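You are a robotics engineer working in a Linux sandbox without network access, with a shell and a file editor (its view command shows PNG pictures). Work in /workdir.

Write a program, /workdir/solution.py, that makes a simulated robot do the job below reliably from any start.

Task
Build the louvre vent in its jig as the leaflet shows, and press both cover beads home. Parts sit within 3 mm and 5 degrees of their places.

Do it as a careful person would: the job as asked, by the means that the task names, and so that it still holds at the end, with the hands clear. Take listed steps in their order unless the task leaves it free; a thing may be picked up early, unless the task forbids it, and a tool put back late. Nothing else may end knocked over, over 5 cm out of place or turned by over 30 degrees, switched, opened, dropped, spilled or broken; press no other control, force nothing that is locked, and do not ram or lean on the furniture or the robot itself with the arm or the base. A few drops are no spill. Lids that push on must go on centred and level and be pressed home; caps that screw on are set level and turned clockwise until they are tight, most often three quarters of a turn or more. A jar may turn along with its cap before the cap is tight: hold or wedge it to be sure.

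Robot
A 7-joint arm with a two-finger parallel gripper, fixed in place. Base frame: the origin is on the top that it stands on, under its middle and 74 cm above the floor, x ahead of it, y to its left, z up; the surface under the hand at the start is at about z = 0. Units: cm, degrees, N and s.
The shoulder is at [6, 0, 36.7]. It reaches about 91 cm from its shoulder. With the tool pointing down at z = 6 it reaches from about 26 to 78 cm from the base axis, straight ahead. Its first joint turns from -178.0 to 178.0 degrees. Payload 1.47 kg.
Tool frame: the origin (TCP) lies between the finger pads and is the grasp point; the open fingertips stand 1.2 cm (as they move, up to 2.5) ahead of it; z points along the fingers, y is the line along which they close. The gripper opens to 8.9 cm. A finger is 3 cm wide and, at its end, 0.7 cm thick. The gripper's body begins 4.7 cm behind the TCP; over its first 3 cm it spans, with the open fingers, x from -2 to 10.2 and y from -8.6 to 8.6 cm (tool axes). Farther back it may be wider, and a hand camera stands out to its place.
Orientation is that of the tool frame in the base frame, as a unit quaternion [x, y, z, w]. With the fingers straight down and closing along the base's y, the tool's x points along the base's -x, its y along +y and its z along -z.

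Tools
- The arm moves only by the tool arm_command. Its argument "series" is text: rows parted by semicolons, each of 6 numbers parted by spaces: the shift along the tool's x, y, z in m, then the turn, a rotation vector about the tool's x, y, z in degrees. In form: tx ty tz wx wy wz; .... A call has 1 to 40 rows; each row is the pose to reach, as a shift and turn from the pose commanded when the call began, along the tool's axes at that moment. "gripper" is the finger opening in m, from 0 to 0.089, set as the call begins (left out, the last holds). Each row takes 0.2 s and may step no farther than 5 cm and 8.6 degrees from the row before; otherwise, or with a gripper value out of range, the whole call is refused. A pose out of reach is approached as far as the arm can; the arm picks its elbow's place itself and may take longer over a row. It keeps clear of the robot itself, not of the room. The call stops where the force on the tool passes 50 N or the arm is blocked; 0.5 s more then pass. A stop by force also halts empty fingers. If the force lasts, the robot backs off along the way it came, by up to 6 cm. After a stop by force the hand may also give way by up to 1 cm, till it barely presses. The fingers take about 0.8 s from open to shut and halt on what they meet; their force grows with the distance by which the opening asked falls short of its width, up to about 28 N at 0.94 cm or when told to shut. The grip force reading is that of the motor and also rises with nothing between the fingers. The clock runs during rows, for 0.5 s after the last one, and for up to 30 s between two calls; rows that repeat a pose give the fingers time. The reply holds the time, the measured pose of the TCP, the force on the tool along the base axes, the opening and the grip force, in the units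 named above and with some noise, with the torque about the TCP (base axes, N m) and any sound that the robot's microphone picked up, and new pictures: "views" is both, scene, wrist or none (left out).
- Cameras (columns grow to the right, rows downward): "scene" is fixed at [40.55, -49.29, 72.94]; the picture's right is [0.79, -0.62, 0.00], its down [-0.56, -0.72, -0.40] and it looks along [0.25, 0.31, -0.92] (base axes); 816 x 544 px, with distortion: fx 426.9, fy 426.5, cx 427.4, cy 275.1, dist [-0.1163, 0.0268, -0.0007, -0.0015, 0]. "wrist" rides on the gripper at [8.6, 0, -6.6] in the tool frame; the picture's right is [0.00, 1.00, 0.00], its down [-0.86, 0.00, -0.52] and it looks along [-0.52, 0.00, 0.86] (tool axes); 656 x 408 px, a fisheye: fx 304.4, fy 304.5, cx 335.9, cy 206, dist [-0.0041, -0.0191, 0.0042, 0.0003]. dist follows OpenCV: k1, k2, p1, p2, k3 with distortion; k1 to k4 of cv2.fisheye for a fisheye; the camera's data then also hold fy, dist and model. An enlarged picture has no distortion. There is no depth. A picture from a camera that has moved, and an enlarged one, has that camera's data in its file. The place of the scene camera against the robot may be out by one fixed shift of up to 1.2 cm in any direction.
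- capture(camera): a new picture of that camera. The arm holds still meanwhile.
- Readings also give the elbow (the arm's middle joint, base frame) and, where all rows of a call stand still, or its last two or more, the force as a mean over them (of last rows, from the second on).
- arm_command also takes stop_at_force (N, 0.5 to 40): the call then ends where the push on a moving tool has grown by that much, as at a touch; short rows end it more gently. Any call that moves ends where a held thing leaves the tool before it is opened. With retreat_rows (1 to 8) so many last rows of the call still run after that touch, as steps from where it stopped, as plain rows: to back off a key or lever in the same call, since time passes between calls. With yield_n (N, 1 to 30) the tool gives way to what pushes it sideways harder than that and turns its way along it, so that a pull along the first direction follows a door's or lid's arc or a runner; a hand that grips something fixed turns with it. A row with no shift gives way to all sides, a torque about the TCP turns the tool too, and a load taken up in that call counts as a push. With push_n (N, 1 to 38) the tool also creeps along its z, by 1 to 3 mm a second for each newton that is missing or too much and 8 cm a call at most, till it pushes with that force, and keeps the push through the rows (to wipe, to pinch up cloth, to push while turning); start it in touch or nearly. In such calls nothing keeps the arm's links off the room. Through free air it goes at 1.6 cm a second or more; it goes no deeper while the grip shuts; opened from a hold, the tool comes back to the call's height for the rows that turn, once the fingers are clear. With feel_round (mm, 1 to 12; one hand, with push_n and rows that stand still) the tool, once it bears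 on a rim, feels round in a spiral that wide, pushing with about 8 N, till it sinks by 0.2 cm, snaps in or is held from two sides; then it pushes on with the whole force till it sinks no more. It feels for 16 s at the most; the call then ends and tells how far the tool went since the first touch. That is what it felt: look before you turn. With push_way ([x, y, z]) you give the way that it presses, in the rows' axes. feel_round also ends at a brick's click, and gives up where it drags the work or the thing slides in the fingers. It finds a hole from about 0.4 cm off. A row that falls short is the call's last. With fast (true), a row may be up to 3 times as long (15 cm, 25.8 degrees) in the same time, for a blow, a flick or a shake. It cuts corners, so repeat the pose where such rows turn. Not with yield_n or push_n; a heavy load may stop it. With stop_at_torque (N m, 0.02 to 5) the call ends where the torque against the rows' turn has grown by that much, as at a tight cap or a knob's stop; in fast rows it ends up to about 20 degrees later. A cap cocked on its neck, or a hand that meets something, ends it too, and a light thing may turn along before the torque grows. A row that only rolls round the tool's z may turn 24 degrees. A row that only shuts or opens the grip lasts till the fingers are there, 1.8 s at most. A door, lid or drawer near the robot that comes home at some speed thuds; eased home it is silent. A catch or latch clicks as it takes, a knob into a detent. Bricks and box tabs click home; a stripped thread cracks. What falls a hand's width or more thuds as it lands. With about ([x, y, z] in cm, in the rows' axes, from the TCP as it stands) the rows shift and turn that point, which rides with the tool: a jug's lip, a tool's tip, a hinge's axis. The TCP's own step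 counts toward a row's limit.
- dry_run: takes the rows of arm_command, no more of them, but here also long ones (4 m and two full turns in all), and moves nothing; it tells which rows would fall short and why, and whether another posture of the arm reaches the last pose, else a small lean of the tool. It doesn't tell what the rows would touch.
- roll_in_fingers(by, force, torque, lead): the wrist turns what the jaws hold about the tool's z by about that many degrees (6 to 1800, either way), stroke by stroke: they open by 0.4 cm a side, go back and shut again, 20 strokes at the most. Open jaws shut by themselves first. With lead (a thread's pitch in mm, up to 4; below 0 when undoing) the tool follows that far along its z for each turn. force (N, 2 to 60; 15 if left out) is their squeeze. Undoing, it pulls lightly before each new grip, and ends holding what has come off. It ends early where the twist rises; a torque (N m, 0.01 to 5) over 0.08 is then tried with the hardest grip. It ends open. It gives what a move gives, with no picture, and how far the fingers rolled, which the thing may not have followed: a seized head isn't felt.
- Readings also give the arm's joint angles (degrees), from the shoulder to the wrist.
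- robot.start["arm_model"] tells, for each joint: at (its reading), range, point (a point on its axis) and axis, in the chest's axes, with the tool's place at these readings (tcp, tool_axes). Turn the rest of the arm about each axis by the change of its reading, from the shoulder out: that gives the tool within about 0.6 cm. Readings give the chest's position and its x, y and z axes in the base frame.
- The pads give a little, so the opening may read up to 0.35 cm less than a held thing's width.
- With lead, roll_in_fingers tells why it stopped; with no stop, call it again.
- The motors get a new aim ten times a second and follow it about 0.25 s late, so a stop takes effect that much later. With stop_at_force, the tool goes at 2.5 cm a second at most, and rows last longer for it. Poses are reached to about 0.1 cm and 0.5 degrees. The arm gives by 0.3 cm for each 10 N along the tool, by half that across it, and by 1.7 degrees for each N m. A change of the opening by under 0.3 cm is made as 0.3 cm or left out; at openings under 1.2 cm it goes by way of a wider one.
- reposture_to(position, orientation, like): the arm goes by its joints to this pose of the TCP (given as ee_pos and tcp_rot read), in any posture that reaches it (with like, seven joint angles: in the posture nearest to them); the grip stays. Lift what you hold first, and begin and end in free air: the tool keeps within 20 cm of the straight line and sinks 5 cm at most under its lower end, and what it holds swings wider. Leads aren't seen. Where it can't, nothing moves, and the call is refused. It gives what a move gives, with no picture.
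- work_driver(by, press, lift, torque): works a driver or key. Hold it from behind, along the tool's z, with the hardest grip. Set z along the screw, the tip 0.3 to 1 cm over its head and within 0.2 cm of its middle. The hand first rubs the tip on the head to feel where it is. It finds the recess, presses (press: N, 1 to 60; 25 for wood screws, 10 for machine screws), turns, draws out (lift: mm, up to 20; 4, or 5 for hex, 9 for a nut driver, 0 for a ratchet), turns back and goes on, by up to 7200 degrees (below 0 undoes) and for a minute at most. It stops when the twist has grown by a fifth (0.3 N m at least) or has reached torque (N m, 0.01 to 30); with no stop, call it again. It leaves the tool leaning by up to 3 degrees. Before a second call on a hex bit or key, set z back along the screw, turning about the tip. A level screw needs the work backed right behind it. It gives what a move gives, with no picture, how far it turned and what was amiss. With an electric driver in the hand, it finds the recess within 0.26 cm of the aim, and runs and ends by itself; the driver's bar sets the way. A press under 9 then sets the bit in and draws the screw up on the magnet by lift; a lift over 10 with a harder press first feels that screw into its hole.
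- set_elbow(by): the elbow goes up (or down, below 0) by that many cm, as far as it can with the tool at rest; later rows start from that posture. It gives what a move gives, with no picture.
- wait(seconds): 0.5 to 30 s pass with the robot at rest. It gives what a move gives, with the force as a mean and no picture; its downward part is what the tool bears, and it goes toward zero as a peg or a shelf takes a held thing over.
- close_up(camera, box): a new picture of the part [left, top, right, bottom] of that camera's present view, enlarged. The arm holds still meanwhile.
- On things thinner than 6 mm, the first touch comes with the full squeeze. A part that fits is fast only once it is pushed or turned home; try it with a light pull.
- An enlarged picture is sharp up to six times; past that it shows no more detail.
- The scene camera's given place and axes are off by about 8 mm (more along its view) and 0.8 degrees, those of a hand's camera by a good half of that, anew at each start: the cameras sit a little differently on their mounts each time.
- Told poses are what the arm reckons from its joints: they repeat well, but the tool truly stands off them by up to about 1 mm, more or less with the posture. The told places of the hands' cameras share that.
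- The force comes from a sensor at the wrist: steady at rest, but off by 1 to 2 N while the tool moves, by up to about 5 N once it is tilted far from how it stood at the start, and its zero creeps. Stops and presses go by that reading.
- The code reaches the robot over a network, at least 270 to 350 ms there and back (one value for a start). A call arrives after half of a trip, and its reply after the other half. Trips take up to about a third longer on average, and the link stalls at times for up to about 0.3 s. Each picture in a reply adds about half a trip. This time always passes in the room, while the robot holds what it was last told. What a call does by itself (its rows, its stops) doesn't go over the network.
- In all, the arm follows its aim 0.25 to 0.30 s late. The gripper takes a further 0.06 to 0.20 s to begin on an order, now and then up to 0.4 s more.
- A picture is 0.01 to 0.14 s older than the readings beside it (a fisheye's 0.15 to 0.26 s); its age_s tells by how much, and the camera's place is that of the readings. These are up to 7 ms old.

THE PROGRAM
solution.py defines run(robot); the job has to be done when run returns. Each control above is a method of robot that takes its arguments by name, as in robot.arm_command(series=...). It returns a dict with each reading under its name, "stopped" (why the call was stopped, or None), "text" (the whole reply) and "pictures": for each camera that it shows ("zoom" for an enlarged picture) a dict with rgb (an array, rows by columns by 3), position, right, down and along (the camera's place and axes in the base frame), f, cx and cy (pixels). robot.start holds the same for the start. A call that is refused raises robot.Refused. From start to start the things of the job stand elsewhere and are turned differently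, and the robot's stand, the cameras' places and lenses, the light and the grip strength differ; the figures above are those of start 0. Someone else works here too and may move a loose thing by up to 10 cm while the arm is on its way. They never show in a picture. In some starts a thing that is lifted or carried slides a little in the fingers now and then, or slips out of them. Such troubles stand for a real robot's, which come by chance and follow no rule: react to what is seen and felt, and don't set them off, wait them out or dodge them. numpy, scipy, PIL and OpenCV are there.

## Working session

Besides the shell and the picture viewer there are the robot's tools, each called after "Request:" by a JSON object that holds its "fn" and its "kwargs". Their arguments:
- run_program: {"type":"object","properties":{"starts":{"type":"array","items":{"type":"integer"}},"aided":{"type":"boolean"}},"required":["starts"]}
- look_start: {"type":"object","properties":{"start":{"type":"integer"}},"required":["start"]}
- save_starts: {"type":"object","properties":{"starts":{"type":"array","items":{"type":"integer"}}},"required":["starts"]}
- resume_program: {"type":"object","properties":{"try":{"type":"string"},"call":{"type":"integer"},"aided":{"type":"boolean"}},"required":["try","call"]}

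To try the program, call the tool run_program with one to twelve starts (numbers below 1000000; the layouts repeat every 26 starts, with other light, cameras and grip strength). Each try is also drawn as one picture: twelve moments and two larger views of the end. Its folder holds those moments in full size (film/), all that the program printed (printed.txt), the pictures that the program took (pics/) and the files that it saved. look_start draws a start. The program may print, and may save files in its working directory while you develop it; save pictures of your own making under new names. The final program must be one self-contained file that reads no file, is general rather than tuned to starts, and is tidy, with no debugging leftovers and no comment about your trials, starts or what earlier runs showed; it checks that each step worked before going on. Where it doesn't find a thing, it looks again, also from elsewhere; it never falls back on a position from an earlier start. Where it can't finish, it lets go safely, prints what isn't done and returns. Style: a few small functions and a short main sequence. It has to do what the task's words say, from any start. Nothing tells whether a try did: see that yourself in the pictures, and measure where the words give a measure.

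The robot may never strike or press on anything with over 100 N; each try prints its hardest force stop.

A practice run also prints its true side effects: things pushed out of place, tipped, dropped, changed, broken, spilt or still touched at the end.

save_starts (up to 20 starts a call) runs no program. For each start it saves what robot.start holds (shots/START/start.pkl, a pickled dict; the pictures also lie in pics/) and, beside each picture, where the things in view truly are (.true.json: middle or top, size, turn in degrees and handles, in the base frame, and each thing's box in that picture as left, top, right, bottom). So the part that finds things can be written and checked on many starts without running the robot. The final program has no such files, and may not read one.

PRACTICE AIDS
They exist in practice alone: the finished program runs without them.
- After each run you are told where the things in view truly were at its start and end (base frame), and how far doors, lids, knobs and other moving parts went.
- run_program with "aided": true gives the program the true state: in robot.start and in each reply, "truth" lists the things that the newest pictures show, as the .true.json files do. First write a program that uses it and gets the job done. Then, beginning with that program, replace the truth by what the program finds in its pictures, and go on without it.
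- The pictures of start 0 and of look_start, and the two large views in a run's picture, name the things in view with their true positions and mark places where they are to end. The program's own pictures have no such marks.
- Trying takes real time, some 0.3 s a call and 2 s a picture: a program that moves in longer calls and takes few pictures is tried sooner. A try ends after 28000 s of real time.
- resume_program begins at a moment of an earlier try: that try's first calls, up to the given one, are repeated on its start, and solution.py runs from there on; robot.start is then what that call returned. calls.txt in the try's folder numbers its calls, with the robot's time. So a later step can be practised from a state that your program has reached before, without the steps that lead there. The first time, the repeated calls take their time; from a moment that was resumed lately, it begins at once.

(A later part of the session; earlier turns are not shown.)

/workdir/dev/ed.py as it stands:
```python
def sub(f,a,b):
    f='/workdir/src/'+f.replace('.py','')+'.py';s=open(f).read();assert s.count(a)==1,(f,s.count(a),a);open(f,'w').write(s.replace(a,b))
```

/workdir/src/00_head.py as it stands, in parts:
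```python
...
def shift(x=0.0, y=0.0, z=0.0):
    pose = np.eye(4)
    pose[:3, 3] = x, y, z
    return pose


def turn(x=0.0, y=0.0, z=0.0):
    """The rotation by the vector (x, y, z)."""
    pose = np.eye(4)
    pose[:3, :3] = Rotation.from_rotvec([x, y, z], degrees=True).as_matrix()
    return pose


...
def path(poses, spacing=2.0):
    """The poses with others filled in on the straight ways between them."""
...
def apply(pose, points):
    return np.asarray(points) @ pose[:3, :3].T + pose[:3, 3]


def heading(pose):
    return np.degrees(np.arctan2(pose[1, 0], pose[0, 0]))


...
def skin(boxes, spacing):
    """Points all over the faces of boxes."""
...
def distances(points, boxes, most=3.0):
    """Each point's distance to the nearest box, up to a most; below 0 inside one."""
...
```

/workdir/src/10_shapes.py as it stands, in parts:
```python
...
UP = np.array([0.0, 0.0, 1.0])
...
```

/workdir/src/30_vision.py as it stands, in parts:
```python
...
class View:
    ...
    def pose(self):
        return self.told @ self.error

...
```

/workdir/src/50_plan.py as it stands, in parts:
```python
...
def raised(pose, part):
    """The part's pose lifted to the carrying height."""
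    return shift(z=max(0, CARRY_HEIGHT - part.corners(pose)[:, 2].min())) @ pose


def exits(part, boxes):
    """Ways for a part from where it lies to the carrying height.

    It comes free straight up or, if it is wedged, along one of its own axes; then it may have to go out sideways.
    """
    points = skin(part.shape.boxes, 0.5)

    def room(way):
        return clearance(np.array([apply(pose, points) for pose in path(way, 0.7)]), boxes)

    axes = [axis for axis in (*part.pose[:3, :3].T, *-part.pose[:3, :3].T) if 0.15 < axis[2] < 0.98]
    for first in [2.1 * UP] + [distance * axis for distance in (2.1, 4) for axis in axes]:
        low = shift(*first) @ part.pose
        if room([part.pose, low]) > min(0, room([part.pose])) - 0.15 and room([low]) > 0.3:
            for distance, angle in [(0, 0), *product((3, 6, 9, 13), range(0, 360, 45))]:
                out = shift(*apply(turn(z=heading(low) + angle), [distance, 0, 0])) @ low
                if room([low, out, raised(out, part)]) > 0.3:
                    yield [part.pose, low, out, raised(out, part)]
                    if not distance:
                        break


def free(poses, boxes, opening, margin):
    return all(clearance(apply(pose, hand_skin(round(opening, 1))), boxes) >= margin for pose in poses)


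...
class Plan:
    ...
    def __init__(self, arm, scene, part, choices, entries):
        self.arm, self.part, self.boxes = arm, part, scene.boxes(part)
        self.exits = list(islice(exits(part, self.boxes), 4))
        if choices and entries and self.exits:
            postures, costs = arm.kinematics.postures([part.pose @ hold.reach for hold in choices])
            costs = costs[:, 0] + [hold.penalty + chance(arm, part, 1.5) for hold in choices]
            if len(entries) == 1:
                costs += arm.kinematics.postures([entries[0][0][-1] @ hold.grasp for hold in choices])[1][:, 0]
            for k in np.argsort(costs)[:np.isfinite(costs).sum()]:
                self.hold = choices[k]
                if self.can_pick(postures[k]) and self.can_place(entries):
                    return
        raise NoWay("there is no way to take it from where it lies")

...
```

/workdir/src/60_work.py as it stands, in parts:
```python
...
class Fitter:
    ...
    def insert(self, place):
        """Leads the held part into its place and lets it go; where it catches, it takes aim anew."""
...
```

```bash
cd /workdir && cat src/30_vision.py
```

```text
# ---------------------------------------------------------------- pictures

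TINTS = {"bench": (0, 0.005), "grey": (0.4, 0.028), "slat": (0.77, -0.019), "wood": (1.1, 0.013),
         "bead": (0.75, 0.12), "other": (0.3, -0.14)}


def camera_pose(picture):
    pose = shift(*picture["position"])
    axes = np.transpose([picture["right"], picture["down"], picture["along"]])
    pose[:3, :3] = Rotation.from_matrix(axes).as_matrix()
    return pose


def sample(image, pixels):
    """The image's values at an array of pixel positions."""
    flat = pixels.reshape(len(pixels), -1, 2).astype(np.float32)
    values = cv2.remap(image, flat, None, cv2.INTER_LINEAR, borderMode=cv2.BORDER_CONSTANT)
    return values.reshape(*pixels.shape[:-1], -1)


class View:
    """A picture without distortion. The camera's true place is its told one times `error`."""

    def __init__(self, picture, error, blockers):
        self.told, self.error, self.blockers = camera_pose(picture), error, blockers
        self.f, self.centre = picture["f"], np.array([picture["cx"], picture["cy"]])
        self.image = np.log(cv2.GaussianBlur(picture["rgb"].astype(np.float32), (0, 0), 0.9) + 12)
        self.size = np.array(self.image.shape[1::-1])

    def pose(self):
        return self.told @ self.error

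    def project(self, points, nudge=np.eye(4)):
        seen = apply(inv(self.pose() @ nudge), points)
        return self.f * seen[..., :2] / np.maximum(seen[..., 2:], 0.1) + self.centre

    def tint(self):
        """Each pixel's warmth and redness, which hardly change with the light: shade is only a little warmer."""
        red, green, blue = cv2.split(np.log(np.exp(self.image) - 8))
        return np.dstack([red - blue + 0.09 * green, red - green - 0.43 * (red - blue)])

    def kinds(self, bench):
        """For each pixel how much it looks like each tint."""
        tint = self.tint() - np.float32(bench)
        tint[..., 0] = np.clip(tint[..., 0], 0, 1.1)
        odds = [np.exp(-0.5 * (((tint - np.float32(mean)) / np.float32([0.1, 0.019])) ** 2).sum(2))
                for mean in TINTS.values()]
        return dict(zip(TINTS, np.array(odds) / (sum(odds) + 1e-15)))

    def free(self):
        """A mask that is 0 where the robot or the leaflet is in the way."""
        mask = np.ones(self.image.shape[:2], np.uint8)
        for block in moved(np.eye(4), self.blockers, 0.7):
            self.paint(mask, skin([block], 3), 0)
        return mask[..., None]

    def paint(self, canvas, points, value):
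        """Fills the outline of the points on a canvas that spans the picture."""
        points = points[apply(inv(self.pose()), points)[:, 2] > 3]
        if len(points):
            pixels = 8 * self.project(points) * len(canvas) / self.size[1]
            cv2.fillConvexPoly(canvas, cv2.convexHull(pixels.astype(np.int32)), value, shift=3)
        return canvas

    def directions(self, blur):
        """The edges' directions, with their angles doubled so that their sign drops out."""
        x, y = (cv2.Sobel(self.image, cv2.CV_32F, k, 1 - k, scale=1 / 8) for k in (1, 0))
        field = np.dstack([(x * x - y * y).sum(2), 2 * (x * y).sum(2)])
        field /= (x * x + y * y).sum(2, keepdims=True) + 0.05 ** 2
        return cv2.GaussianBlur(field, (0, 0), blur)

    def edges(self, shape, pose, boxes):
        """The shape's edge points in sight, their normals in the picture, and how surely each shows."""
        points, along, *faces = shape.samples.transpose(1, 0, 2)
        eye = self.pose()[:3, 3]
        ray = unit(apply(inv(pose), eye) - points)
        one, two = ((face * ray).sum(1) for face in faces)
        fold = (faces[0] * faces[1]).sum(1)
        end_grain = np.minimum(abs(faces[0][:, 0]), abs(faces[1][:, 0])) > 0.6
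        smooth = (np.minimum(one, two) > 0) & ((fold > 0.9) | end_grain) & (fold < 0.999)
        pixels = self.project(apply(pose, points))
        run = self.project(apply(pose, points + along)) - pixels
        seen = (np.maximum(one, two) > 0.05) & ~smooth & (abs(pixels - self.size / 2) < self.size / 2 - 6).all(1)
        seen &= np.diff(np.cumsum(seen * norm(run, axis=1)) // 3, prepend=0) > 0
        seen[seen] = ~hidden(eye, apply(pose, points[seen] + 0.03 * (faces[0] + faces[1])[seen]),
                             self.blockers + boxes + moved(pose, shape.boxes))
        inner = (np.minimum(one, two) > 0) & (fold < 0.999)
        normals = unit(run[:, ::-1] * [1, -1] + 1e-12)
        outward = self.project(apply(pose, points + 0.05 * (faces[0] + faces[1]))) - pixels
        normals[(normals * outward).sum(1) < 0] *= -1
        return points[seen], normals[seen], np.where(inner[seen], 0.15, 1)

    def nearest_edges(self, pixels, normals, reach, patch=None):
        """How far along each normal the likeliest edge lies, and how clear it is (0 to 1).

        With a `patch`, a picture of where some tint is, only the way out of that counts as an edge.
        """
        steps = np.arange(-np.ceil(2 * reach) - 2, np.ceil(2 * reach) + 3)
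        lines = pixels[:, None] + steps[:, None] * normals[:, None]
        aside = 1.5 * normals[:, None, ::-1] * [1, -1]
        image = self.image if patch is None else patch
        profile = sum(sample(image, np.clip(lines + k * aside, 0, self.size - 1)) for k in (-1, 0, 1))
        slope = np.gradient(profile, axis=1) / 3
        slope = norm(slope if patch is None else np.minimum(slope, 0), axis=2)
        left, middle, right = slope[:, :-2], slope[:, 1:-1], slope[:, 2:]
        clear = np.where((middle > left) & (middle >= right), middle ** 2 / (middle ** 2 + 0.04 ** 2), 0)
        best = np.arange(len(pixels)), (clear * np.exp(-0.5 * (steps[1:-1] / reach) ** 2)).argmax(1)
        bend = np.minimum(left[best] + right[best] - 2 * middle[best], -1e-6)
        return steps[1:-1][best[1]] + np.clip((left[best] - right[best]) / bend / 2, -1, 1), clear[best]


# ---------------------------------------------------------------- finding things roughly

CELL = 0.5
ROLLS = (0, 0, 45, 90, 90, -45)


def bench_tint(views):
    """The tint of the bench, which is the bluest of the large things in sight."""
    tints = np.vstack([view.tint()[:400:4, ::4].reshape(-1, 2) for view in views])
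    return np.median(tints[abs(tints[:, 0] - np.percentile(tints[:, 0], 15)) < 0.13], 0)


class Chart:
    """The tints of a square of the bench as the views show them from above."""

    def __init__(self, views, bench, middle, reach):
        steps = np.arange(-reach, reach, CELL)
        self.places = np.dstack(np.meshgrid(middle[0] + steps, middle[1] + steps))
        self.views = views
        self.kinds = [np.dstack([*view.kinds(bench).values()]) * view.free() for view in views]

    def layer(self, height):
        points = np.dstack([self.places, np.full(self.places.shape[:2], height)])
        total = sum(sample(kinds, view.project(points)) for view, kinds in zip(self.views, self.kinds))
        return dict(zip(TINTS, cv2.split(total / (total.sum(2, keepdims=True) + 0.2))))

    def best(self, tint, length, width, height, taken=()):
        """The best match for a rectangle of that tint on the blue bench: its score and pose."""
        layer = self.layer(height)
        inside = layer[tint] - layer["bench"]
        for pose, size in taken:
            local = (self.places - pose[:2, 3]) @ unit(pose[:2, :2].T).T
            inside[(abs(local) < np.array(size[:2]) / 2 + 0.6).all(2)] = -0.3
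        around = np.minimum(layer["bench"] * 2, 1) - layer["other"]
        count = int(np.hypot(length + 6, width + 6) / CELL / 2)
        grid = CELL * np.dstack(np.meshgrid(*[np.arange(-count, count + 1)] * 2))
        matches = []
        for angle in range(0, 180, 3):
            local = abs(grid @ turn(z=angle)[:2, :2]) - (length / 2, width / 2)
            core, near = (np.clip(0.5 + (out - local) / CELL, 0, 1).prod(2) for out in (0, 2))
            score = (cv2.filter2D(inside, -1, core / core.sum(), borderType=cv2.BORDER_CONSTANT) + 0.5 *
                     cv2.filter2D(around, -1, (near - core) / (near - core).sum(), borderType=cv2.BORDER_CONSTANT))
            cell = np.unravel_index(score.argmax(), score.shape)
            matches.append((score[cell], shift(*self.places[cell], height) @ turn(z=angle)))
        return max(matches, key=lambda match: match[0])


class Backdrop:
    """A coarse grid of a view's rays: how far each goes among the known things, and its `worth`,
    which tells how much its pixel speaks for (1) or against (-1) a part of some tint before these."""

    def __init__(self, view, bench, tint, fixtures, parts, count=64):
        grid = np.indices((count, count)).reshape(2, -1)[::-1].T
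        pixels = (grid + 0.5) * view.size / count - 0.5
        rays = view.pose()[:3, :3] @ unit(np.c_[pixels - view.centre, np.full(len(grid), view.f)]).T
        self.eye, self.rays = np.float32(view.pose()[:3, 3]), np.float32(rays)
        self.depth = np.float32(free_run(self.eye, rays, fixtures + moved(np.eye(4), view.blockers, 0.5)))
        self.cell = np.float32(self.eye[2] * view.size[0] / count / view.f)
        kinds = {name: cv2.resize(kind, (count, count), interpolation=cv2.INTER_AREA).ravel()
                 for name, kind in view.kinds(bench).items()}
        warm = kinds["slat"] + kinds["wood"] + kinds["bead"]
        expected = 1 - warm
        for part in parts:
            before = free_run(self.eye, rays, moved(part.pose, part.shape.boxes, 0.2)) < self.depth
            expected[before] = (warm + kinds[part.shape.tint])[before] / 2
            self.depth = np.minimum(self.depth, np.float32(free_run(self.eye, rays, part.boxes())))
        self.worth, self.ends = (warm + kinds[tint]) / 2 - expected, self.eye + (self.rays * self.depth).T

    def covered(self, shape, middles):
        """For each pose of the shape's middle, the worth of what it covers, in square centimetres."""
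        enter, leave = passage(self.eye, self.rays, np.float32(middles), np.float32(shape.size / 2 - 0.03))
        cover = np.clip(0.5 + (np.minimum(leave, self.depth) - enter) / (2 * self.cell), 0, 1)
        return cover @ self.worth * self.cell ** 2


def scattered(poses, spread, random):
    """The poses, each shifted and turned at random."""
    steps = spread * random.normal(size=(len(poses), 6))
    nudges = np.tile(np.eye(4), (len(poses), 1, 1))
    nudges[:, :3, :3], nudges[:, :3, 3] = Rotation.from_rotvec(steps[:, 3:], degrees=True).as_matrix(), steps[:, :3]
    return poses @ nudges


def covering(backdrops, shape, middles):
    return np.mean([backdrop.covered(shape, middles) for backdrop in backdrops], 0)


def match_outline(backdrops, shape, last, random, brood=288):
    """The poses in which the shape's outline suits the backdrops best, bred from its last one and random ones."""
    spots = np.vstack([backdrop.ends[backdrop.worth > 0.3] for backdrop in backdrops])
    if len(spots) < 20:
        return []
    stances = [turn(x=roll) for roll in ROLLS] + [shift(z=shape.size[0] / 2 - 2) @ turn(y=90)] * 2
    middles = np.array([shift(*spot + UP * random.uniform(0.3, 2.5)) @ turn(z=random.uniform(0, 180)) @ stance
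                        for stance in stances for spot in random.choice(spots, brood // 3)])
    spread = np.array([shape.size[0] / 6, 1, 1, 20, 6, 8])
    middles = np.vstack([middles, scattered([last @ shift(z=-shape.size[2] / 2)] * 24, spread / 3, random)])
    scores = covering(backdrops, shape, middles)
    for scale, kept in zip(np.geomspace(1, 0.07, 20), np.repeat([48, 24, 12, 6, 3], 4)):
        changed = random.random((brood, 6)) < 0.5
        changed[::brood // kept] = False
        middles = scattered(np.repeat(middles[np.argsort(-scores)[:kept]], brood // kept, 0),
                            scale * spread * changed, random)
        scores = covering(backdrops, shape, middles)
        best = scores.reshape(kept, -1).argmax(1) + np.arange(0, brood, brood // kept)
        middles, scores = middles[best], scores[best]
    return [middles[k] @ shift(z=shape.size[2] / 2) for k in np.argsort(-scores) if scores[k] > 4]


# ---------------------------------------------------------------- fitting edges

def rates(view, pose, points, with_camera=False):
    """How the points move in the picture with the six (or twelve) unknowns of a fit."""
    here = view.project(apply(pose, points))
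    nudges = [offset(0.01 * axis) for axis in np.eye(6)]
    there = [view.project(apply(pose @ nudge, points)) for nudge in nudges]
    there += [view.project(apply(pose, points), nudge) for nudge in nudges if with_camera]
    return here, (np.array(there) - here) / 0.01


def search(views, shape, pose, spread, boxes):
    """The pose on a grid around the given one whose edges match the pictures best."""
    chosen = np.argsort(np.array(spread) * [1, 1, 1, 0.02, *[shape.size[0] / 150] * 2])[-3:]
    grid = np.zeros((15 ** 3, 6))
    grid[:, chosen] = list(product(np.linspace(-2, 2, 15), repeat=3))
    score, edges = -0.004 * (grid ** 2).sum(1), [view.edges(shape, pose, boxes) for view in views]
    for view, (points, normals, _) in zip(views, edges):
        if len(points) > 20:
            every = 1 + len(points) // 400
            here, change = rates(view, pose, points[::every])
            x, y = normals[::every].T
            step = norm(change, axis=2).mean(1) * spread * 4 / 14
            field = view.directions(max(1.0, 0.5 * step.max()))
            found = sample(field, here + np.tensordot(grid * spread, change, 1))
            match = (found * np.c_[x * x - y * y, 2 * x * y]).sum(2).mean(1)
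            score += match / max(match.max(), 0.02) * len(points) / sum(len(seen[0]) for seen in edges)
    return pose @ offset(grid[score.argmax()] * spread)


def adjust(views, shape, guess, pose, spread, boxes, reaches, patches=None):
    """Draws the shape's edges from a pose onto those that lie within the reaches (pixels) of them."""
    firmness = 1 / np.array(spread) ** 2
    for reach in reaches:
        slack = np.r_[difference(guess, pose), difference(np.eye(4), views[0].error)][:len(firmness)]
        matrix, pull, found, sought = np.diag(firmness), -firmness * slack, 0, 10
        for view, patch in zip(views, patches or [None] * len(views)):
            points, normals, sure = view.edges(shape, pose, list(boxes))
            if len(points):
                here, change = rates(view, pose, points, len(firmness) > 6)
                gap, clear = view.nearest_edges(here, normals, reach, patch)
                across, weight = (change * normals).sum(2), 0.2 * clear / (1 + (2 * gap / reach) ** 2) ** 2
                if patches:
                    weight *= (sure == 1) * (3 / reach) ** 2
                matrix += (across * weight) @ across.T
                pull += (across * weight) @ gap
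                found, sought = found + sure @ ((clear > 0.15) & (abs(gap) < 1.5)), sought + sure.sum()
        step = np.linalg.solve(matrix, pull)
        pose = pose @ offset(step[:6])
        if len(step) > 6:
            views[0].error[:] = views[0].error @ offset(step[6:])
    return pose, found / sought


def fit(views, shape, guess, spread, boxes=(), camera_spread=()):
    """Fits a shape's edges to the views. Gives its pose and the share of the edges found.

    `spread` tells how far the guess may be off. With `camera_spread`, the camera's error,
    which the views share, is corrected as well.
    """
    pose = search(views, shape, guess, spread, list(boxes))
    return adjust(views, shape, guess, pose, [*spread, *camera_spread], boxes, (5, 4, 3, 2, 2, 1.5, 1.5))


def refit(views, shape, guess, spread, bench, boxes=()):
    """Like `fit`, for a part that may have slid farther: its tint leads the way to its outline."""
    patches = [cv2.GaussianBlur(view.kinds(bench)[shape.tint], (0, 0), 1.5) for view in views]
    pose = adjust(views, shape, guess, guess, spread, boxes, (40, 30, 20, 14, 10, 7, 5), patches)[0]
    return adjust(views, shape, guess, pose, spread, boxes, (4, 3, 2, 2, 1.5, 1.5))
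```

```bash
cd /workdir && cat src/40_scene.py; cat dev/p4.py; cat dev/t_drop.py; cat dev/t_dbg.py; cat dev/p2.py; cat dev/lg.sh
```

```text
# ---------------------------------------------------------------- the scene

ROUGHLY = np.array([1.0, 0.7, 0.25, 2.0, 1.0, 3.0])
ABOUT = np.array([0.3, 0.2, 0.2, 2.0, 0.5, 0.5])
NEARLY = np.array([0.25, 0.25, 0.1, 0.3, 0.3, 0.8])
CLOSELY = np.array([0.08, 0.08, 0.06, 0.15, 0.15, 0.2])
EITHER_WAY = [np.eye(4), turn(z=180)]
PLAIN = {shape.name: shape for shape in (PLAIN_SIDE, END, SLAT, BEAD)}


class Part:
    """A part of the kit. It is "loose" (to be looked for), "parked" (in a known spot) or "built in"."""

    def __init__(self, shape, pose=None, state="loose"):
        self.shape, self.pose, self.name, self.state = shape, pose, shape.name, state
        self.tries = self.dead_ends = 0

    def boxes(self):
        return moved(self.pose, self.shape.boxes)

    def corners(self, pose=None):
        return apply(self.pose if pose is None else pose, self.shape.corners)

    def middle(self):
        return self.corners().mean(0)

    def footprint(self):
        frame = shift(*self.middle()) @ turn(z=heading(self.pose))
        return frame, np.ptp(apply(inv(frame), self.corners()), axis=0)


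def joined(parts, frame):
    """The parts as one rigid shape in a frame."""
    shape = Shape("group", None, JIG.size, [], moved(inv(frame), [b for part in parts for b in part.boxes()]))
    poses = [inv(frame) @ part.pose for part in parts]
    shape.samples = np.vstack([part.shape.samples @ pose[:3, :3].T + np.outer([1, 0, 0, 0], pose[:3, 3])
                               for part, pose in zip(parts, poses)])
    return shape


def face(shape, quarters):
    """The frame of one of a part's four long faces, that face's width and the depth below it."""
    width, depth = np.roll(shape.size[1:], quarters)
    return shift(z=-shape.size[2] / 2) @ turn(x=90 * quarters) @ shift(z=depth / 2), width, depth


def rolled(shape, angle):
    """The turn of a part about the line along its middle."""
    return shift(z=-shape.size[2] / 2) @ turn(x=angle) @ shift(z=shape.size[2] / 2)


def roll_of(pose):
    return np.degrees(np.arctan2(pose[2, 1], pose[2, 2]))


def pegs_seen(views, pose):
    """How much the places of a bead's pegs look like light wood, where they are in sight."""
    total = 0.0
    for view in views:
        tips, top = apply(pose, PEG_TIPS), apply(pose, [(x, 0, -0.5) for x in (-7, -2, 2, 7)])
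        shown = ~hidden(view.pose()[:3, 3], tips, view.blockers + moved(pose, BEAD.boxes, 0.15))
        peg, body = (sample(view.image, view.project(points)) for points in (tips, top))
        wooden = (peg[:, 0] - peg[:, 2] > 0.2) & (peg[:, 1] - np.median(body[:, 1]) > 0.25)
        total += (wooden - 0.5) @ shown
    return total


def recognise(views, backdrops, part, outlines, boxes):
    """A part's shape and pose, sought from its outlines and its last pose, and how sure these are (up to 2)."""
    plain = PLAIN[part.name]
    resting = [pose @ rolled(plain, 45 - (roll_of(pose) + 45) % 90) for pose in outlines[:1]]
    poses, shares = zip(*(fit(views, plain, guess, ABOUT, boxes) for guess in [*outlines, *resting, part.pose]))
    covers = covering(backdrops, plain, np.array([*poses, *outlines]) @ shift(z=-plain.size[2] / 2))
    sureness = shares + covers[:len(poses)] / max(covers.max(), 8)
    pose = poses[sureness.argmax()]
    ways = sorted((pose, pose @ rolled(plain, 180)), key=lambda way: -way[2, 2])
    if part.name == "side":
        fits = [(shape, *fit(views, shape, way @ spin, CLOSELY, boxes))
                for shape in SIDES.values() for way in ways for spin in EITHER_WAY]
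        shape, pose, share = max(fits, key=lambda found: found[2] + 0.03 * (found[0] is part.shape)
                                 + 0.01 * found[1][:3, 2] @ part.pose[:3, 2])
        return shape, pose, sureness.max() - max(0, 0.7 - share) * 5
    return plain, max(ways, key=lambda way: pegs_seen(views, way)) if plain is BEAD else ways[0], sureness.max()


class Scene:
    """What the hand's camera has found out about the bench."""

    def __init__(self, robot, arm):
        self.robot, self.arm = robot, arm
        self.lens = robot.start["pictures"]["wrist"]
        self.mount, self.error = inv(arm.tcp) @ camera_pose(self.lens), np.eye(4)
        self.fixtures, self.card = STAND + [BENCH], []
        self.parts = [Part(shape) for shape in (PLAIN_SIDE, PLAIN_SIDE, END, END, BEAD, BEAD)]
        self.parts += [Part(SLAT, state="parked") for _ in SLOTS]
        self.jig = self.bench = None

    def named(self, name):
        return [part for part in self.parts if part.name == name]

    def boxes(self, *but):
        found = [part for part in self.parts if part.pose is not None and part not in but]
        return self.fixtures + self.card + [b for part in found for b in part.boxes()]

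    def on_bench(self, points, margin=0.0):
        return distances(points, moved(self.jig, [OVER_BENCH])) < -margin

    def look(self, points=None):
        """An enlarged picture that takes in the points."""
        frame, size = [111, 0, 561, 408], np.array(self.lens["rgb"].shape[1::-1])
        if points is not None:
            seen = apply(inv(self.arm.tcp @ self.mount @ self.error), points)
            angles = unit(seen[:, :2] + 1e-9) * np.arctan2(norm(seen[:, :2], axis=1), seen[:, 2])[:, None]
            pixels = np.clip(self.lens["f"] * angles + (self.lens["cx"], self.lens["cy"]), (125, 14), size - (110, 20))
            frame = [int(v) for v in (*pixels.min(0) - 14, *pixels.max(0) + 14)]
        picture = self.robot.close_up(camera="wrist", box=frame)["pictures"]["zoom"]
        picture["position"] = (self.arm.tcp @ self.mount)[:3, 3]
        blockers = moved(self.arm.tcp, hand_boxes(self.arm.opening)) + moved(np.eye(4), [STAND[0], POLE], 0.3)
        return View(picture, self.error, blockers + self.card)

    def view(self, points, distance=17, but=(), unlike=(), bearing=None):
        """Looks at the points from a handy place, about in the given bearing and unlike earlier views."""
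        goals, penalties = [], []
        for yaw, pitch, more in product(range(0, 360, 30), (-25, 0, 20, 40), (0, 8)):
            goals.append(shift(*points.mean(0)) @ turn(z=yaw) @ DOWN @ turn(y=pitch) @ shift(z=-distance - more))
            camera = goals[-1] @ self.mount
            ray = unit(camera[:3, 3] - points.mean(0))
            penalties.append(3 * hidden(camera[:3, 3], points + 0.3 * UP, self.boxes(*but)).mean()
                             + (8 * (1 - ray[2]) if bearing is None else 24 * (1 - ray @ unit(bearing))) + more / 16
                             + sum(max(0, 4 - norm(difference(view.told, camera)[3:]) / 25) for view in unlike))
        for k, posture in self.arm.ranked(goals, penalties):
            if self.arm.room(posture[None], self.boxes()) > 2.5:
                self.arm.travel(goals[k], posture, self.boxes())
                return self.look(points)
        raise Trouble("there is no place to look from")

    def sweep(self, first):
        """Pictures of the whole bench, from a ring around the robot."""
        views = []
        for bearing in range(first, 115, 26):
            goal = shift(*SHOULDER) @ turn(z=bearing) @ shift(42, 0, 41) @ DOWN @ turn(y=20)
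            self.arm.travel(goal, next(self.arm.ranked([goal], [0]))[1], self.boxes())
            views.append(self.look())
        return views

    def find_jig(self, views):
        """Finds the jig, and with it all that is fixed to the bench, and the leaflet."""
        self.bench = bench_tint(views)
        score, jig = Chart(views, self.bench, (30, 8), 60).best("grey", 30, 20.8, 1.2)
        if score < 0.9:
            raise Trouble("the jig is not to be seen")
        jig[2, 3] = 0
        if jig[:2, 1] @ (jig[:2, 3] - SHOULDER) < 0:
            jig = jig @ turn(z=180)
        self.note_jig(fit(views, JIG, jig, [1, 1, 0.2, 0.3, 0.3, 2])[0])
        leaflet, share = fit(views, LEAFLET, self.jig @ shift(-4, 22.7), [5, 1.5, 0.2, 0.3, 0.3, 2.5])
        self.card = moved(leaflet, LEAFLET.boxes, 0.3)
        if share < 0.25:
            self.card = moved(self.jig @ shift(-4, 22), [(m, h + [8, 0, 0]) for m, h in LEAFLET.boxes])
        for view in views:
            view.blockers += self.card

    def note_jig(self, jig):
        self.jig = shift(*jig[:2, 3]) @ turn(z=heading(jig))
        self.fixtures = STAND + [BENCH] + moved(self.jig, JIG.boxes + RESTS + RACK + [WALL])
        for slat, slot in zip(self.named("slat"), SLOTS):
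            slat.pose = self.jig @ slot @ shift(z=SLAT.size[2])

    def calibrate(self, far):
        """Finds the camera's true place on the hand from pictures of the jig from all round."""
        corners, near = rectangle(15, 10.4, 1), []
        for _ in range(5):
            near.append(self.view(apply(self.jig, corners * 1.05), 15, unlike=near))
        seen = [apply(inv(view.pose()) @ fit([view], JIG, self.jig, [0.6, 0.6, 0.6, 0.5, 0.5, 1])[0], corners)
                for view in near]

        def misfit(x):
            true = apply(self.jig @ shift(*x[6:8]) @ turn(z=x[8]), corners)
            return np.r_[np.ravel([apply(view.told @ offset(x[:6]), points) - true
                                   for view, points in zip(near, seen)]), 0.2 * x[:6]]

        x = least_squares(misfit, np.zeros(9), loss="soft_l1", f_scale=0.1).x
        self.error[:], jig = offset(x[:6]), self.jig @ shift(*x[6:8]) @ turn(z=x[8])
        for _ in range(2):
            jig, share = fit(near + far, JIG, jig, [0.15, 0.15, 0.01, 0.02, 0.02, 0.4], [], [0.5] * 6)
        if share < 0.4:
            raise Trouble("the jig's edges are not clear in the pictures")
        self.note_jig(jig)

    def survey(self):
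        """Finds the jig and all the parts; if that fails, it looks again from other places."""
        for first in (-100, -113, -106):
            try:
                views = self.sweep(first)
                self.find_jig(views)
                self.find_loose_parts(views)
                self.calibrate(views)
                return self.find_loose_parts(views)
            except Trouble as trouble:
                print(f"Mishap in looking round: {trouble}.")
        raise Trouble("the jig has not been found")

    def find_loose_parts(self, views):
        """Finds roughly where each loose part lies on the bench."""
        chart = Chart(views, self.bench, (30, 8), 85)
        known = [part for part in self.parts if part.state != "loose"]
        for part in [part for part in self.parts if part.state == "loose"]:
            taken = [other.footprint() for other in known if other.shape.tint == part.shape.tint]
            length, width, height = part.shape.size
            top = chart.best(part.shape.tint, length, width, max(height, 1.5), taken)[1]
            part.pose = fit(views, part.shape, top, ROUGHLY)[0]
            known.append(part)

    def backdrops(self, views, part, middle, reach):
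        """What the views show of a part that lies on the bench's top within some reach of a point."""
        others = [other for other in self.parts if other is not part]
        backdrops = [Backdrop(view, self.bench, part.shape.tint, self.fixtures, others) for view in views]
        for backdrop in backdrops:
            near = (norm(backdrop.ends - middle, axis=1) < reach) & (backdrop.ends[:, 2] < 7)
            backdrop.worth[(backdrop.worth > 0) & ~(near & self.on_bench(backdrop.ends))] = 0
        return backdrops

    def locate(self, part):
        """Finds just how a loose part lies. If it is not where it was, it is sought farther and farther round."""
        last = part.middle()
        for attempt, reach in enumerate((25, 25, 150, 0)):
            if self.inspect(part, 17 + attempt, 30 * attempt):
                return
            if reach:
                views = self.sweep(-104) if reach > 25 else self.circle(last, 60 * attempt)
                backdrops = self.backdrops(views, part, last, reach)
                outlines = match_outline(backdrops, PLAIN[part.name], part.pose, self.arm.random)
                part.pose = next(iter(outlines), part.pose)
        raise NoWay("it is not to be found")

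    def circle(self, middle, first):
        """Wide pictures of a spot from three sides."""
        outward = turn(z=np.degrees(np.arctan2(middle[1], middle[0])) + first)
        return [self.view(middle + rectangle(16, 16, 0), 28, bearing=apply(outward @ turn(z=angle), [0.7, 0, 1]))
                for angle in (-120, 0, 120)]

    def inspect(self, part, distance, angle):
        """Looks closely from two sides at where a part is thought to lie; tells whether it is clearly there."""
        middle, standing = part.middle(), abs(part.pose[2, 0]) > 0.8
        facing = turn(z=heading(part.pose @ turn(y=-90 * standing)) + angle)
        views = [self.view(middle + (part.corners() - middle) * 1.15, distance, [part],
                           bearing=apply(facing, [0.9 * standing, lean, 1])) for lean in (-0.5, 0.5)]
        backdrops = self.backdrops(views, part, middle, 20)
        outlines = match_outline(backdrops, PLAIN[part.name], part.pose, self.arm.random)
        shape, pose, sureness = recognise(views, backdrops, part, outlines, self.boxes(part))
        found = Part(shape, pose)
        sunk = -clearance(skin(found.boxes(), 1), self.fixtures)
        if sureness < 1.35 or sunk > 0.6 or norm(found.middle() - middle) > 5:
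            return False
        part.shape, part.pose = shape, pose
        return True

    def confirm(self, part):
        """Checks from where the hand stands that a part has not been moved. A slat may have tilted in its slot."""
        views, shape, boxes = [self.look(part.corners())], part.shape, self.boxes(part)
        fits = [fit(views, shape, part.pose, spread, boxes) for spread in (NEARLY, CLOSELY)]
        if shape is SLAT and fits[0][1] < 0.85:
            slot = shift(*part.middle()[:2], 1.1) @ turn(z=heading(self.jig))
            fits += [fit(views, shape, slot @ turn(y=tilt) @ inv(slot) @ part.pose, 2 * NEARLY, boxes)
                     for tilt in (-10.5, -7, -3.5, 3.5, 7, 10.5)]
        pose, share = max(fits, key=lambda found: found[1])
        if share < 0.55:
            raise Trouble("it is not where it was")
        part.pose = pose
        for spin in EITHER_WAY if part.name == "side" else []:
            if fit(views, shape, pose @ spin @ rolled(shape, 180), CLOSELY, boxes)[1] > share + 0.08:
                raise Trouble("it is the other way up")
# plans for a logged situation: p4.py run fit#  (part pose from that fit, scene from its boxes)
from cases import *
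from mock import Mock
import re
L=log(sys.argv[1]);n=int(re.search(r'start(\d+)',sys.argv[1]).group(1))%26
for k in map(int,sys.argv[2:]):
    f=L['fits'][k];r=Mock(n);arm=Arm(r);sc=Scene(r,arm);sc.note_jig(L['jig']);sc.card=L['card'];J=inv(sc.jig)
    part=Part(f['S'],f['pose']);sc.boxes=lambda *but:f['boxes']+([] if but else part.boxes());t0=time.time()
    ex=list(islice(exits(part,f['boxes']),4));print(k,part.name,apply(J,part.middle()).round(1),'exits',[(J[:3,:3]@(e[1]-e[0])[:3,3]).round(1).tolist() for e in ex],f'{time.time()-t0:.1f}s')
    for pl in (plan_to_perch,plan_to_stand,plan_to_drag):
        t0=time.time()
        try:
            p=pl(arm,sc,part)
            print('  ',pl.__name__,'ok',(apply(J,p[0][:3,3]).round(1),p[0][2,2].round(2),(J[:3,:3]@p[2][:3,3]).round(1)) if pl is plan_to_drag else f'pen {p.hold.penalty:.1f} awk {arm.kinematics.awkwardness(np.array([p.pick_posture,p.place_posture])).round(1)}',f'{time.time()-t0:.0f}s')
        except NoWay as e: print('  ',pl.__name__,'no',f'{time.time()-t0:.0f}s')

# ---- dev only: drops parts on purpose somewhere along the carry
CHANCE={'side':.4,'end':.5,'slat':.6,'bead':.5}
_insert=Fitter.insert
RNG,DONE=[],set()
def insert(self,place):
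    arm,sc,plan=self.arm,self.scene,self.plan;part=plan.part
    if not RNG: RNG.append(np.random.default_rng(int(sc.lens['f']*1000)))
    rng=RNG[0];key=(part.name,DBG[part.name])
    if key in DONE or rng.uniform()>CHANCE[part.name]: DONE.add(key);return _insert(self,place)
    DONE.add(key);self.check_grip()
    route=arm.route(plan.place_posture,sc.boxes(part));qs=[q for a,b in zip(route,route[1:]) for q in between(a,b,3)]
    k=int(rng.uniform()**1.3*len(qs))
    for q in qs[12:k:12]+[qs[k]]: arm.swing(arm.kinematics.forward(q[None])[0][0],q)
    arm.grip(plan.hold.width+2);arm.grip(0);say('DROPPED',part.name,round(k/len(qs),2),(inv(sc.jig)@arm.tcp@self.held)[:3,3])
    raise Trouble('dropped on purpose')
Fitter.insert=insert


# ---- dev only
import pickle, time, traceback, base64, zlib, sys
np.set_printoptions(precision=2, suppress=True, linewidth=170)
FITS,VIEWS,CHECK,LOG=[],[],[],[]
DBG={'on':False}
RESUME=None
def say(*a): LOG.append(' '.join(str(x) for x in a))
_print=print
def print(*a): say('PRINT',*a);_print(*a)
_fit,_refit=fit,refit
def logfit(tag,views,shape,guess,spread,boxes,pose,share):
    if DBG['on']:
        say(f"  {tag}#{len(FITS)} {shape.name} v{[v.n for v in views]} {share:.2f} d={difference(guess,pose)}")
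        FITS.append(dict(views=[v.n for v in views],shape=shape.name,samples=zlib.compress(shape.samples.astype(np.float32).tobytes()) if shape.name=='group' else None,sboxes=shape.boxes,
                         hand=1 if shape is SIDES[1] else -1 if shape is SIDES[-1] else 0,guess=guess,spread=spread,boxes=list(boxes),pose=pose,share=share))
    return pose,share
def fit(views,shape,guess,spread,boxes=(),camera_spread=()): return logfit('fit',views,shape,guess,spread,boxes,*_fit(views,shape,guess,spread,boxes,camera_spread))
def refit(views,shape,guess,spread,bench,boxes=()): return logfit('refit#fit',views,shape,guess,spread,boxes,*_refit(views,shape,guess,spread,bench,boxes))
_recognise=recognise
def recognise(views,backdrops,part,outlines,boxes):
    r=_recognise(views,backdrops,part,outlines,boxes);logfit('recognised',views,r[0],part.pose,ABOUT,boxes,r[1],r[2]);return r
_look=Scene.look
def look(self,*a,**k):
    v=_look(self,*a,**k);v.n=len(VIEWS);v.tcp=self.arm.tcp;v.opening=self.arm.opening
    d=dict(v.__dict__);d['image']=cv2.imencode('.png',np.clip(np.exp(d['image'])-11.5,0,255).astype(np.uint8))[1];VIEWS.append(d);return v
Scene.look=look
def dump(**more):
    pickle.dump(dict(views=VIEWS,fits=FITS,v8=True,**more),open('log.pkl','wb'));open('log.txt','w').write('\n'.join(LOG)+'\n')
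class Counting:
    def __init__(s,robot): s.r,s.n,s.start,s.Refused=robot,0,robot.start,robot.Refused
    def __getattr__(s,name):
        def call(**k):
            try: r=getattr(s.r,name)(**k);s.n+=1
            except s.Refused as e: say('   REFUSED',s.n,name,e,{a:np.round(b,2) for a,b in k.items() if a!='series'},'from',STATE['sc'].arm.joints);raise
            if r.get('stopped'): say('   STOP',s.n,name,r['stopped'],r.get('ft_force'))
            if 'out of reach' in r.get('text',''): say('   SHORT',s.n,r['text'].partition('the arm can:')[2].split('\n')[0],r['joint angles'])
            if 'heard:' in r.get('text',''): say('   HEARD',s.n,r['text'].partition('heard:')[2].strip().split('\n')[0])
            return r
        return call
_note=Arm.note
def note(self,reply):
    _note(self,reply);self.time=reply.get('time_s');self.force=np.array(reply['ft_force'])
Arm.note=note
def trace(cls,name,info=None):
    f=getattr(cls,name)
    def g(self,*a,**k):
        r=f(self,*a,**k);arm=getattr(self,'arm',self)
        say(f' {name} c{arm.robot.n} t{arm.time}',info(self,a,r) if info else '');return r
    setattr(cls,name,g)
rollof=lambda p:round(np.degrees(np.arctan2(p[2,1],p[2,2])))
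trace(Arm,'touch',lambda s,a,r:f'left {r:.2f} {difference(s.tcp,a[0][-1])} F{s.force}')
trace(Arm,'press',lambda s,a,r:f'z {s.tcp[2,3]:.2f} F{s.force}')
trace(Arm,'grip',lambda s,a,r:f'{a[0]:.2f} -> {s.opening}')
trace(Scene,'inspect',lambda s,a,r:f'{r} v{len(VIEWS)-2}')
trace(Scene,'circle')
trace(Scene,'locate',lambda s,a,r:f'{a[0].name} {a[0].middle()} jig {apply(inv(s.jig),a[0].middle()).round(1)} yaw {heading(inv(s.jig)@a[0].pose):.1f} roll {rollof(a[0].pose)} pitch {np.degrees(a[0].pose[2,0]):.1f}')
trace(Fitter,'pick',lambda s,a,r:f'grasp {difference(DOWN if a[0].hold.grasp[0,0]>0 else turn(z=180)@DOWN,a[0].hold.grasp)} to {(inv(s.scene.jig)@a[0].entry[-1])[:3,3]} roll {rollof(a[0].entry[-1])}')
trace(Fitter,'sight',lambda s,a,r:f'seat {difference(a[0].pose,r)}')
trace(Fitter,'measure_held',lambda s,a,r:f'slid {difference(inv(s.plan.hold.grasp),s.held)}')
trace(Fitter,'deviation',lambda s,a,r:r)
for _n in ('drag','release','put_down','let_go','push_on','press_home'): trace(Fitter,_n)
SH={'s1':SIDES[1],'s-1':SIDES[-1],'sp':PLAIN_SIDE,'e':END,'b':BEAD,'l':SLAT}
def checkpoint(arm,sc,label):
    arm.rest()
    lens={k:(v if k!='rgb' else v.shape) for k,v in sc.lens.items()}
    st=dict(n=arm.robot.n,label=label,kin=dict(arm.kinematics.__dict__),aim=arm.aim,lens=lens,
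            scene={k:v for k,v in sc.__dict__.items() if k not in('robot','arm','lens','parts','chart')},
            parts=[{**p.__dict__,'shape':[k for k,v in SH.items() if v is p.shape][0]} for p in sc.parts])
    CHECK.append((st['n'],label,pickle.dumps(st)));say(f'== {label} call {st["n"]} t={arm.time}')
_build_in=Fitter.build_in
def build_in(self,parts,*a):
    DBG['on']=True;name=parts[0].name;k=DBG[name]=DBG.get(name,0)+1
    if k>sum(p.state=='built in' for p in parts): checkpoint(self.arm,self.scene,name);_build_in(self,parts,*a)
Fitter.build_in=build_in
STATE={}
_ainit,_sinit=Arm.__init__,Scene.__init__
def ainit(arm,robot):
    if RESUME is None: return _ainit(arm,robot)
    st=STATE['st']=pickle.loads(zlib.decompress(base64.b64decode(RESUME)));robot.n=st['n']
    arm.robot=robot;arm.kinematics=Kinematics.__new__(Kinematics);arm.kinematics.__dict__.update(st['kin'])
    arm.snaps=0;arm.balked=False;arm.random=np.random.default_rng(0);arm.note(robot.start);arm.aim,arm.load=st['aim'],[]
def sinit(sc,robot,arm):
    STATE['sc']=sc
    if RESUME is None: return _sinit(sc,robot,arm)
    st=STATE['st'];sc.__dict__.update(st['scene']);sc.robot,sc.arm=robot,arm;sc.lens={**st['lens'],'rgb':np.zeros(st['lens']['rgb'],np.uint8)}
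    sc.parts=[];sc.survey=lambda:None
    for d in st['parts']:
        p=Part.__new__(Part);p.__dict__.update(d);p.shape=SH[d['shape']];sc.parts.append(p)
Arm.__init__,Scene.__init__=ainit,sinit
_run=run
def run(robot):
    try: _run(Counting(robot))
    except Exception: print(traceback.format_exc())
    sc=STATE['sc'];say('cam',difference(np.eye(4),sc.error),'t',sc.arm.time);dump(jig=sc.jig,check=CHECK,bench=sc.bench,kin=sc.arm.kinematics.__dict__,card=sc.card)
# full kinematic mock: python3 p2.py [flank|flat|over] layouts...
from mock import *
import env,builtins
G=Fitter.pick.__globals__
mode=sys.argv[1];OUT=[]
G['fit']=lambda views,shape,guess,*a,**k:(guess,1.0)
G['refit']=lambda views,shape,guess,*a,**k:(guess,0.0)
Scene.look=lambda s,points=None:None
Scene.confirm=lambda s,p:None
def locate(sc,part):
    middle, across = part.corners().mean(0), turn(z=heading(part.pose))[:3, 1]
    points = middle + (part.corners() - middle) * 1.1
    for lean in (-.5,.5): sc.view(points,17,[part],bearing=UP+lean*across)
Scene.locate=locate
Fitter.deviation=lambda s,part,place:difference(place.pose,part.pose)[2]
_pick=Fitter.pick
def pick(s,plan):
    s.arm.robot.width=plan.hold.width;H=plan.hold;T=plan.part.pose@H.reach;E=plan.entry[-1]@H.grasp
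    d=f"{plan.part.name[:2]}:{H.penalty:.1f}"
    if H.penalty>1.5: d+=f"(t{np.degrees(np.arccos(-T[2,2])):.0f}>{np.degrees(np.arccos(-E[2,2])):.0f})"
    OUT.append(d+('x' if len(plan.exit)>3 else ''));_pick(s,plan);s.arm.robot.width=0
Fitter.pick=pick
_cmd=Mock.arm_command
def cmd(s,series,gripper=None,**k):
    if gripper is not None: gripper=max(gripper,getattr(s,'width',0)/100)
    if k.get('push_n',0)>20: r=s.reply();r['text']='heard: snap';s.T=shift(z=-1.14)@s.T;return r
    return _cmd(s,series,gripper,**k)
Mock.arm_command=cmd
_touch=Arm.touch
Arm.touch=lambda s,goals,force=6,spacing=.3:(_touch(s,goals,force,1.5),0.2)[1]
_push_on=Fitter.push_on
def push_on(s,place,*a): _push_on(s,place,*a);s.plan.part.pose=place.pose
Fitter.push_on=push_on
_pd=Fitter.put_down
def put_down(s):
    _pd(s);part=s.plan.part;e=part.pose=s.plan.entry[-1];OUT.append(f'PARK{difference(s.scene.jig,e)[:2].round()}')
    if abs(e[2,0])<.5:
        k=upper_face(part) if abs(e[2,2])<.5 else 0;F,w,d=face(part.shape,k);m=part.corners().mean(0)
        part.pose=shift(m[0],m[1],part.corners()[:,2].min()+d)@turn(z=heading(e))@inv(F)
Fitter.put_down=put_down
_drag=Fitter.drag
def drag(s,part):
    t=time.time();m=part.middle();_drag(s,part);OUT.append(f'DRAG{m[:2].round()}>{part.middle()[:2].round()}t{np.degrees(np.arccos(-s.arm.aim[2,2])):.0f}[{time.time()-t:.0f}s]')
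Fitter.drag=drag
_route=Arm.route
def route(s,p,b):
    t=time.time();r=_route(s,p,b)
    if len(r)>2: OUT.append(f'~{len(r)-2}'+(f'[{time.time()-t:.0f}s]' if time.time()-t>2 else ''))
    return r
Arm.route=route
G['print']=lambda *a:OUT.append('!'+a[0][18:])
def lay(part,k,at=None):
    F,w,d=face(part.shape,k);m=part.corners().mean(0) if at is None else at
    part.pose=shift(m[0],m[1],d+(0 if at is None else at[2]))@turn(z=heading(part.pose))@inv(F);part.state='loose'
for n in map(int,sys.argv[2:]):
    r,arm,sc=scene(n);t0=time.time();OUT.clear()
    for b,t in zip(sc.named('bead'),[t for t in truth(n) if 'bead' in t['name']]):
        if t['tilt']>20:
            c=shift(*t['centre'][:2])@turn(z=t['yaw'])@turn(x=t['tilt'])@shift(z=.5);b.pose=shift(z=0-b.corners(c)[:,2].min())@c
    if mode=='slat':
        for k,p in enumerate(sc.named('slat')):
            if k in(0,5): lay(p,1,apply(sc.jig,[[20,5,1.7],[0,0,4.8]][k//5]))
        sc.named('slat')[5].pose=sc.jig@shift(24,-9,0)@turn(z=70)@shift(z=.6)@inv(face(SLAT,1)[0])
    elif mode=='stand':
        p=sc.named('side')[0];p.pose=shift(4,25.3,2.2)@inv(face(p.shape,1)[0]) if n%2 else shift(16,0,2.2)@turn(z=90)@inv(face(p.shape,1)[0])
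        if clearance(skin(p.boxes(),1)+.2*UP,sc.boxes(p))<0: p.pose=shift(0,-16,2.2)@inv(face(p.shape,1)[0])
        p=sc.named('end')[0];p.pose=shift(13.3,3.5,1.8)@turn(z=-69)@inv(face(END,1)[0]) if n%2 else shift(8,-12,1.8)@turn(z=35)@inv(face(END,1)[0])
    elif mode!='-':
        lay(sc.named('side')[0],2 if mode=='over' else 1 if n%2 else -1);lay(sc.named('end')[0],1)
        lay(sc.named('slat')[0],1,apply(sc.jig,[20,5,1.7]))
    if mode in('stand','flank','over'): G['SEATS']=SEATS[:1];sc.parts=[p for p in sc.parts]
    try: build(sc,Fitter(arm,sc))
    except Trouble as t: OUT.append('FAIL '+str(t))
    builtins.print(n,' '.join(OUT)[:500],f'{time.time()-t0:.0f}s',flush=True)
#!/bin/bash
# short log of a run
grep -v "fit#\|^ touch\|^ grip\|STOP.*changed by\|let_go\|^ release\|^ sight\|^ deviation\|HEARD\|^ measure_held\|^ press \|inspect.*True" /workdir/runs/$1/log.txt | sed 's/Mishap with a part//; s/; the commanded pose.*//; s/ t[0-9.]* / /; s/   */ /g' | cut -c1-${2:-130}
```

```bash
cd /workdir && cat dev/ed.py && cat > /tmp/e1.py <<'EOF'
import sys; sys.path.insert(0,'dev')
from ed import sub
s=open('src/50_plan.py').read()
a=s.index('def exits(part, boxes):');b=s.index('def free(poses')
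new='''def exits(part, boxes):
    """A few ways for a part from where it lies to the carrying height.

    It comes free where it scrapes least, straight up or along one of its own axes; then it may go out sideways.
    """
    points = skin(part.shape.boxes, 0.5)

    def scrape(way, margin):
        gaps = distances(np.array([apply(pose, points) for pose in path(way, 0.7)]), boxes)
        return np.maximum(margin - gaps, 0).sum(1).max()

    axes = [axis for axis in (*part.pose[:3, :3].T, *-part.pose[:3, :3].T) if 0.15 < axis[2] < 0.98]
    lows = [shift(*step) @ part.pose for step in [2.1 * UP] + [far * axis for far in (2.1, 4) for axis in axes]]
    low = min(lows, key=lambda low: scrape([part.pose, low], 0) + scrape([low], 0.3) / 3 + (low is not lows[0]))
    outs = [shift(*apply(turn(z=heading(low) + angle), [distance, 0, 0])) @ low
            for distance, angle in [(0, 0), *product((3, 6, 9, 13), range(0, 360, 45))]]
    ways, least = ([part.pose, low, out, raised(out, part)] for out in outs), scrape([low], 0.3)
    return list(islice((way for way in ways if scrape(way[1:], 0.3) <= least + 0.1), 4))


'''
open('src/50_plan.py','w').write(s[:a]+new+s[b:])
sub('50_plan','self.exits = list(islice(exits(part, self.boxes), 4))','self.exits = exits(part, self.boxes)')
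EOF
python3 /tmp/e1.py && ./build.sh && cd dev && grep -n "recognised" ../runs/023_start52/log.txt | tail -20 | cut -c1-100; OMP_NUM_THREADS=1 timeout 500 python3 p4.py 023_start10 85 113 141
```

```text
def sub(f,a,b):
    f='/workdir/src/'+f.replace('.py','')+'.py';s=open(f).read();assert s.count(a)==1,(f,s.count(a),a);open(f,'w').write(s.replace(a,b))
590:  recognised#267 slat v[121, 122] 1.14 d=[  1.84  10.2   -3.52   6.04 136.49  50.82]
615:  recognised#276 slat v[125, 126] 1.83 d=[-0.08  0.07 -0.17  1.43  0.12  0.13]
639:  recognised#285 slat v[129, 130] 1.90 d=[-0.04  0.02 -0.11  1.02 -0.01  0.01]
663:  recognised#294 slat v[133, 134] 1.95 d=[ 0.04  0.01  0.04  0.97 -0.01 -0.07]
687:  recognised#303 slat v[137, 138] 1.87 d=[ 0.02  0.06 -0.07  2.4  -0.14  0.16]
711:  recognised#312 slat v[141, 142] 1.86 d=[-0.05 -0.01 -0.06  5.39  0.1   0.  ]
738:  recognised#321 slat v[145, 146] 0.88 d=[  5.22  -0.59   5.22 114.25  75.01 -18.95]
746:  recognised#327 slat v[150, 151] 1.27 d=[  -0.38    0.06   -4.72 -177.21    1.36   15.71]
754:  recognised#333 slat v[155, 156] 1.37 d=[  -0.91    0.14   -3.43 -170.09    6.42   10.66]
773:  recognised#346 slat v[158, 159] 1.89 d=[-0.05 -0.03  0.02  1.54 -0.22 -0.01]
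797:  recognised#355 slat v[162, 163] 1.85 d=[ 0.06  0.06 -0.28  1.59 -0.14  0.01]
821:  recognised#364 slat v[166, 167] 1.87 d=[-0.01 -0.01 -0.03  2.78  0.21  0.03]
851:  recognised#379 slat v[170, 171] 1.98 d=[-0.22 -0.02 -0.24  0.07 -4.84 -0.05]
881:  recognised#388 slat v[174, 175] 1.80 d=[ 0.12 -0.   -0.46  0.09  0.16 -0.2 ]
908:  recognised#397 slat v[178, 179] 1.92 d=[ 0.03  0.02 -0.    0.28  0.01 -0.03]
932:  recognised#406 slat v[182, 183] 1.11 d=[  2.68  -8.56   4.69  56.26 -10.8  157.06]
940:  recognised#412 slat v[187, 188] 1.31 d=[ -0.62   0.32   0.23 -10.74  -6.4    3.47]
948:  recognised#418 slat v[192, 193] 1.28 d=[-0.86 -0.62 -0.27  2.05 -4.8  -2.18]
955:  recognised#424 slat v[203, 204] 1.12 d=[-4.43 -1.55 -0.37 45.35 -5.45  4.32]
964:  recognised#430 slat v[205, 206] 1.79 d=[ 0.01  0.03 -0.05 -0.3   0.38 -0.03]
85 side [-24.3  -0.7   1.2] exits [[0.0, 0.0, 2.1], [0.0, 0.0, 2.1], [0.0, 0.0, 2.1], [0.0, 0.0, 2.1]] 0.1s
   plan_to_perch no 0s
   plan_to_stand ok pen 0.4 awk [0.9 0.3] 1s
   plan_to_drag ok (array([-23.9,  -1.5,   5.1]), np.float64(-0.97), array([-8. ,  0.7,  0. ])) 0s
113 side [-26.3  -0.4   1.1] exits [[0.0, 0.0, 2.1], [0.0, 0.0, 2.1], [0.0, 0.0, 2.1], [0.0, 0.0, 2.1]] 0.1s
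   plan_to_perch no 0s
   plan_to_stand ok pen 0.4 awk [0.4 0.3] 1s
   plan_to_drag ok (array([-25.5,  -0.4,   5. ]), np.float64(-0.97), array([-7.9,  1.5,  0. ])) 0s
141 side [-26.7  -0.3   1.2] exits [[0.0, 0.0, 2.1], [0.0, 0.0, 2.1], [0.0, 0.0, 2.1], [0.0, 0.0, 2.1]] 0.1s
   plan_to_perch no 0s
   plan_to_stand ok pen 0.4 awk [0.4 0.3] 1s
   plan_to_drag ok (array([-25.9,  -0.3,   5. ]), np.float64(-0.97), array([ -1.8, -12.9,   0. ])) 0s
```

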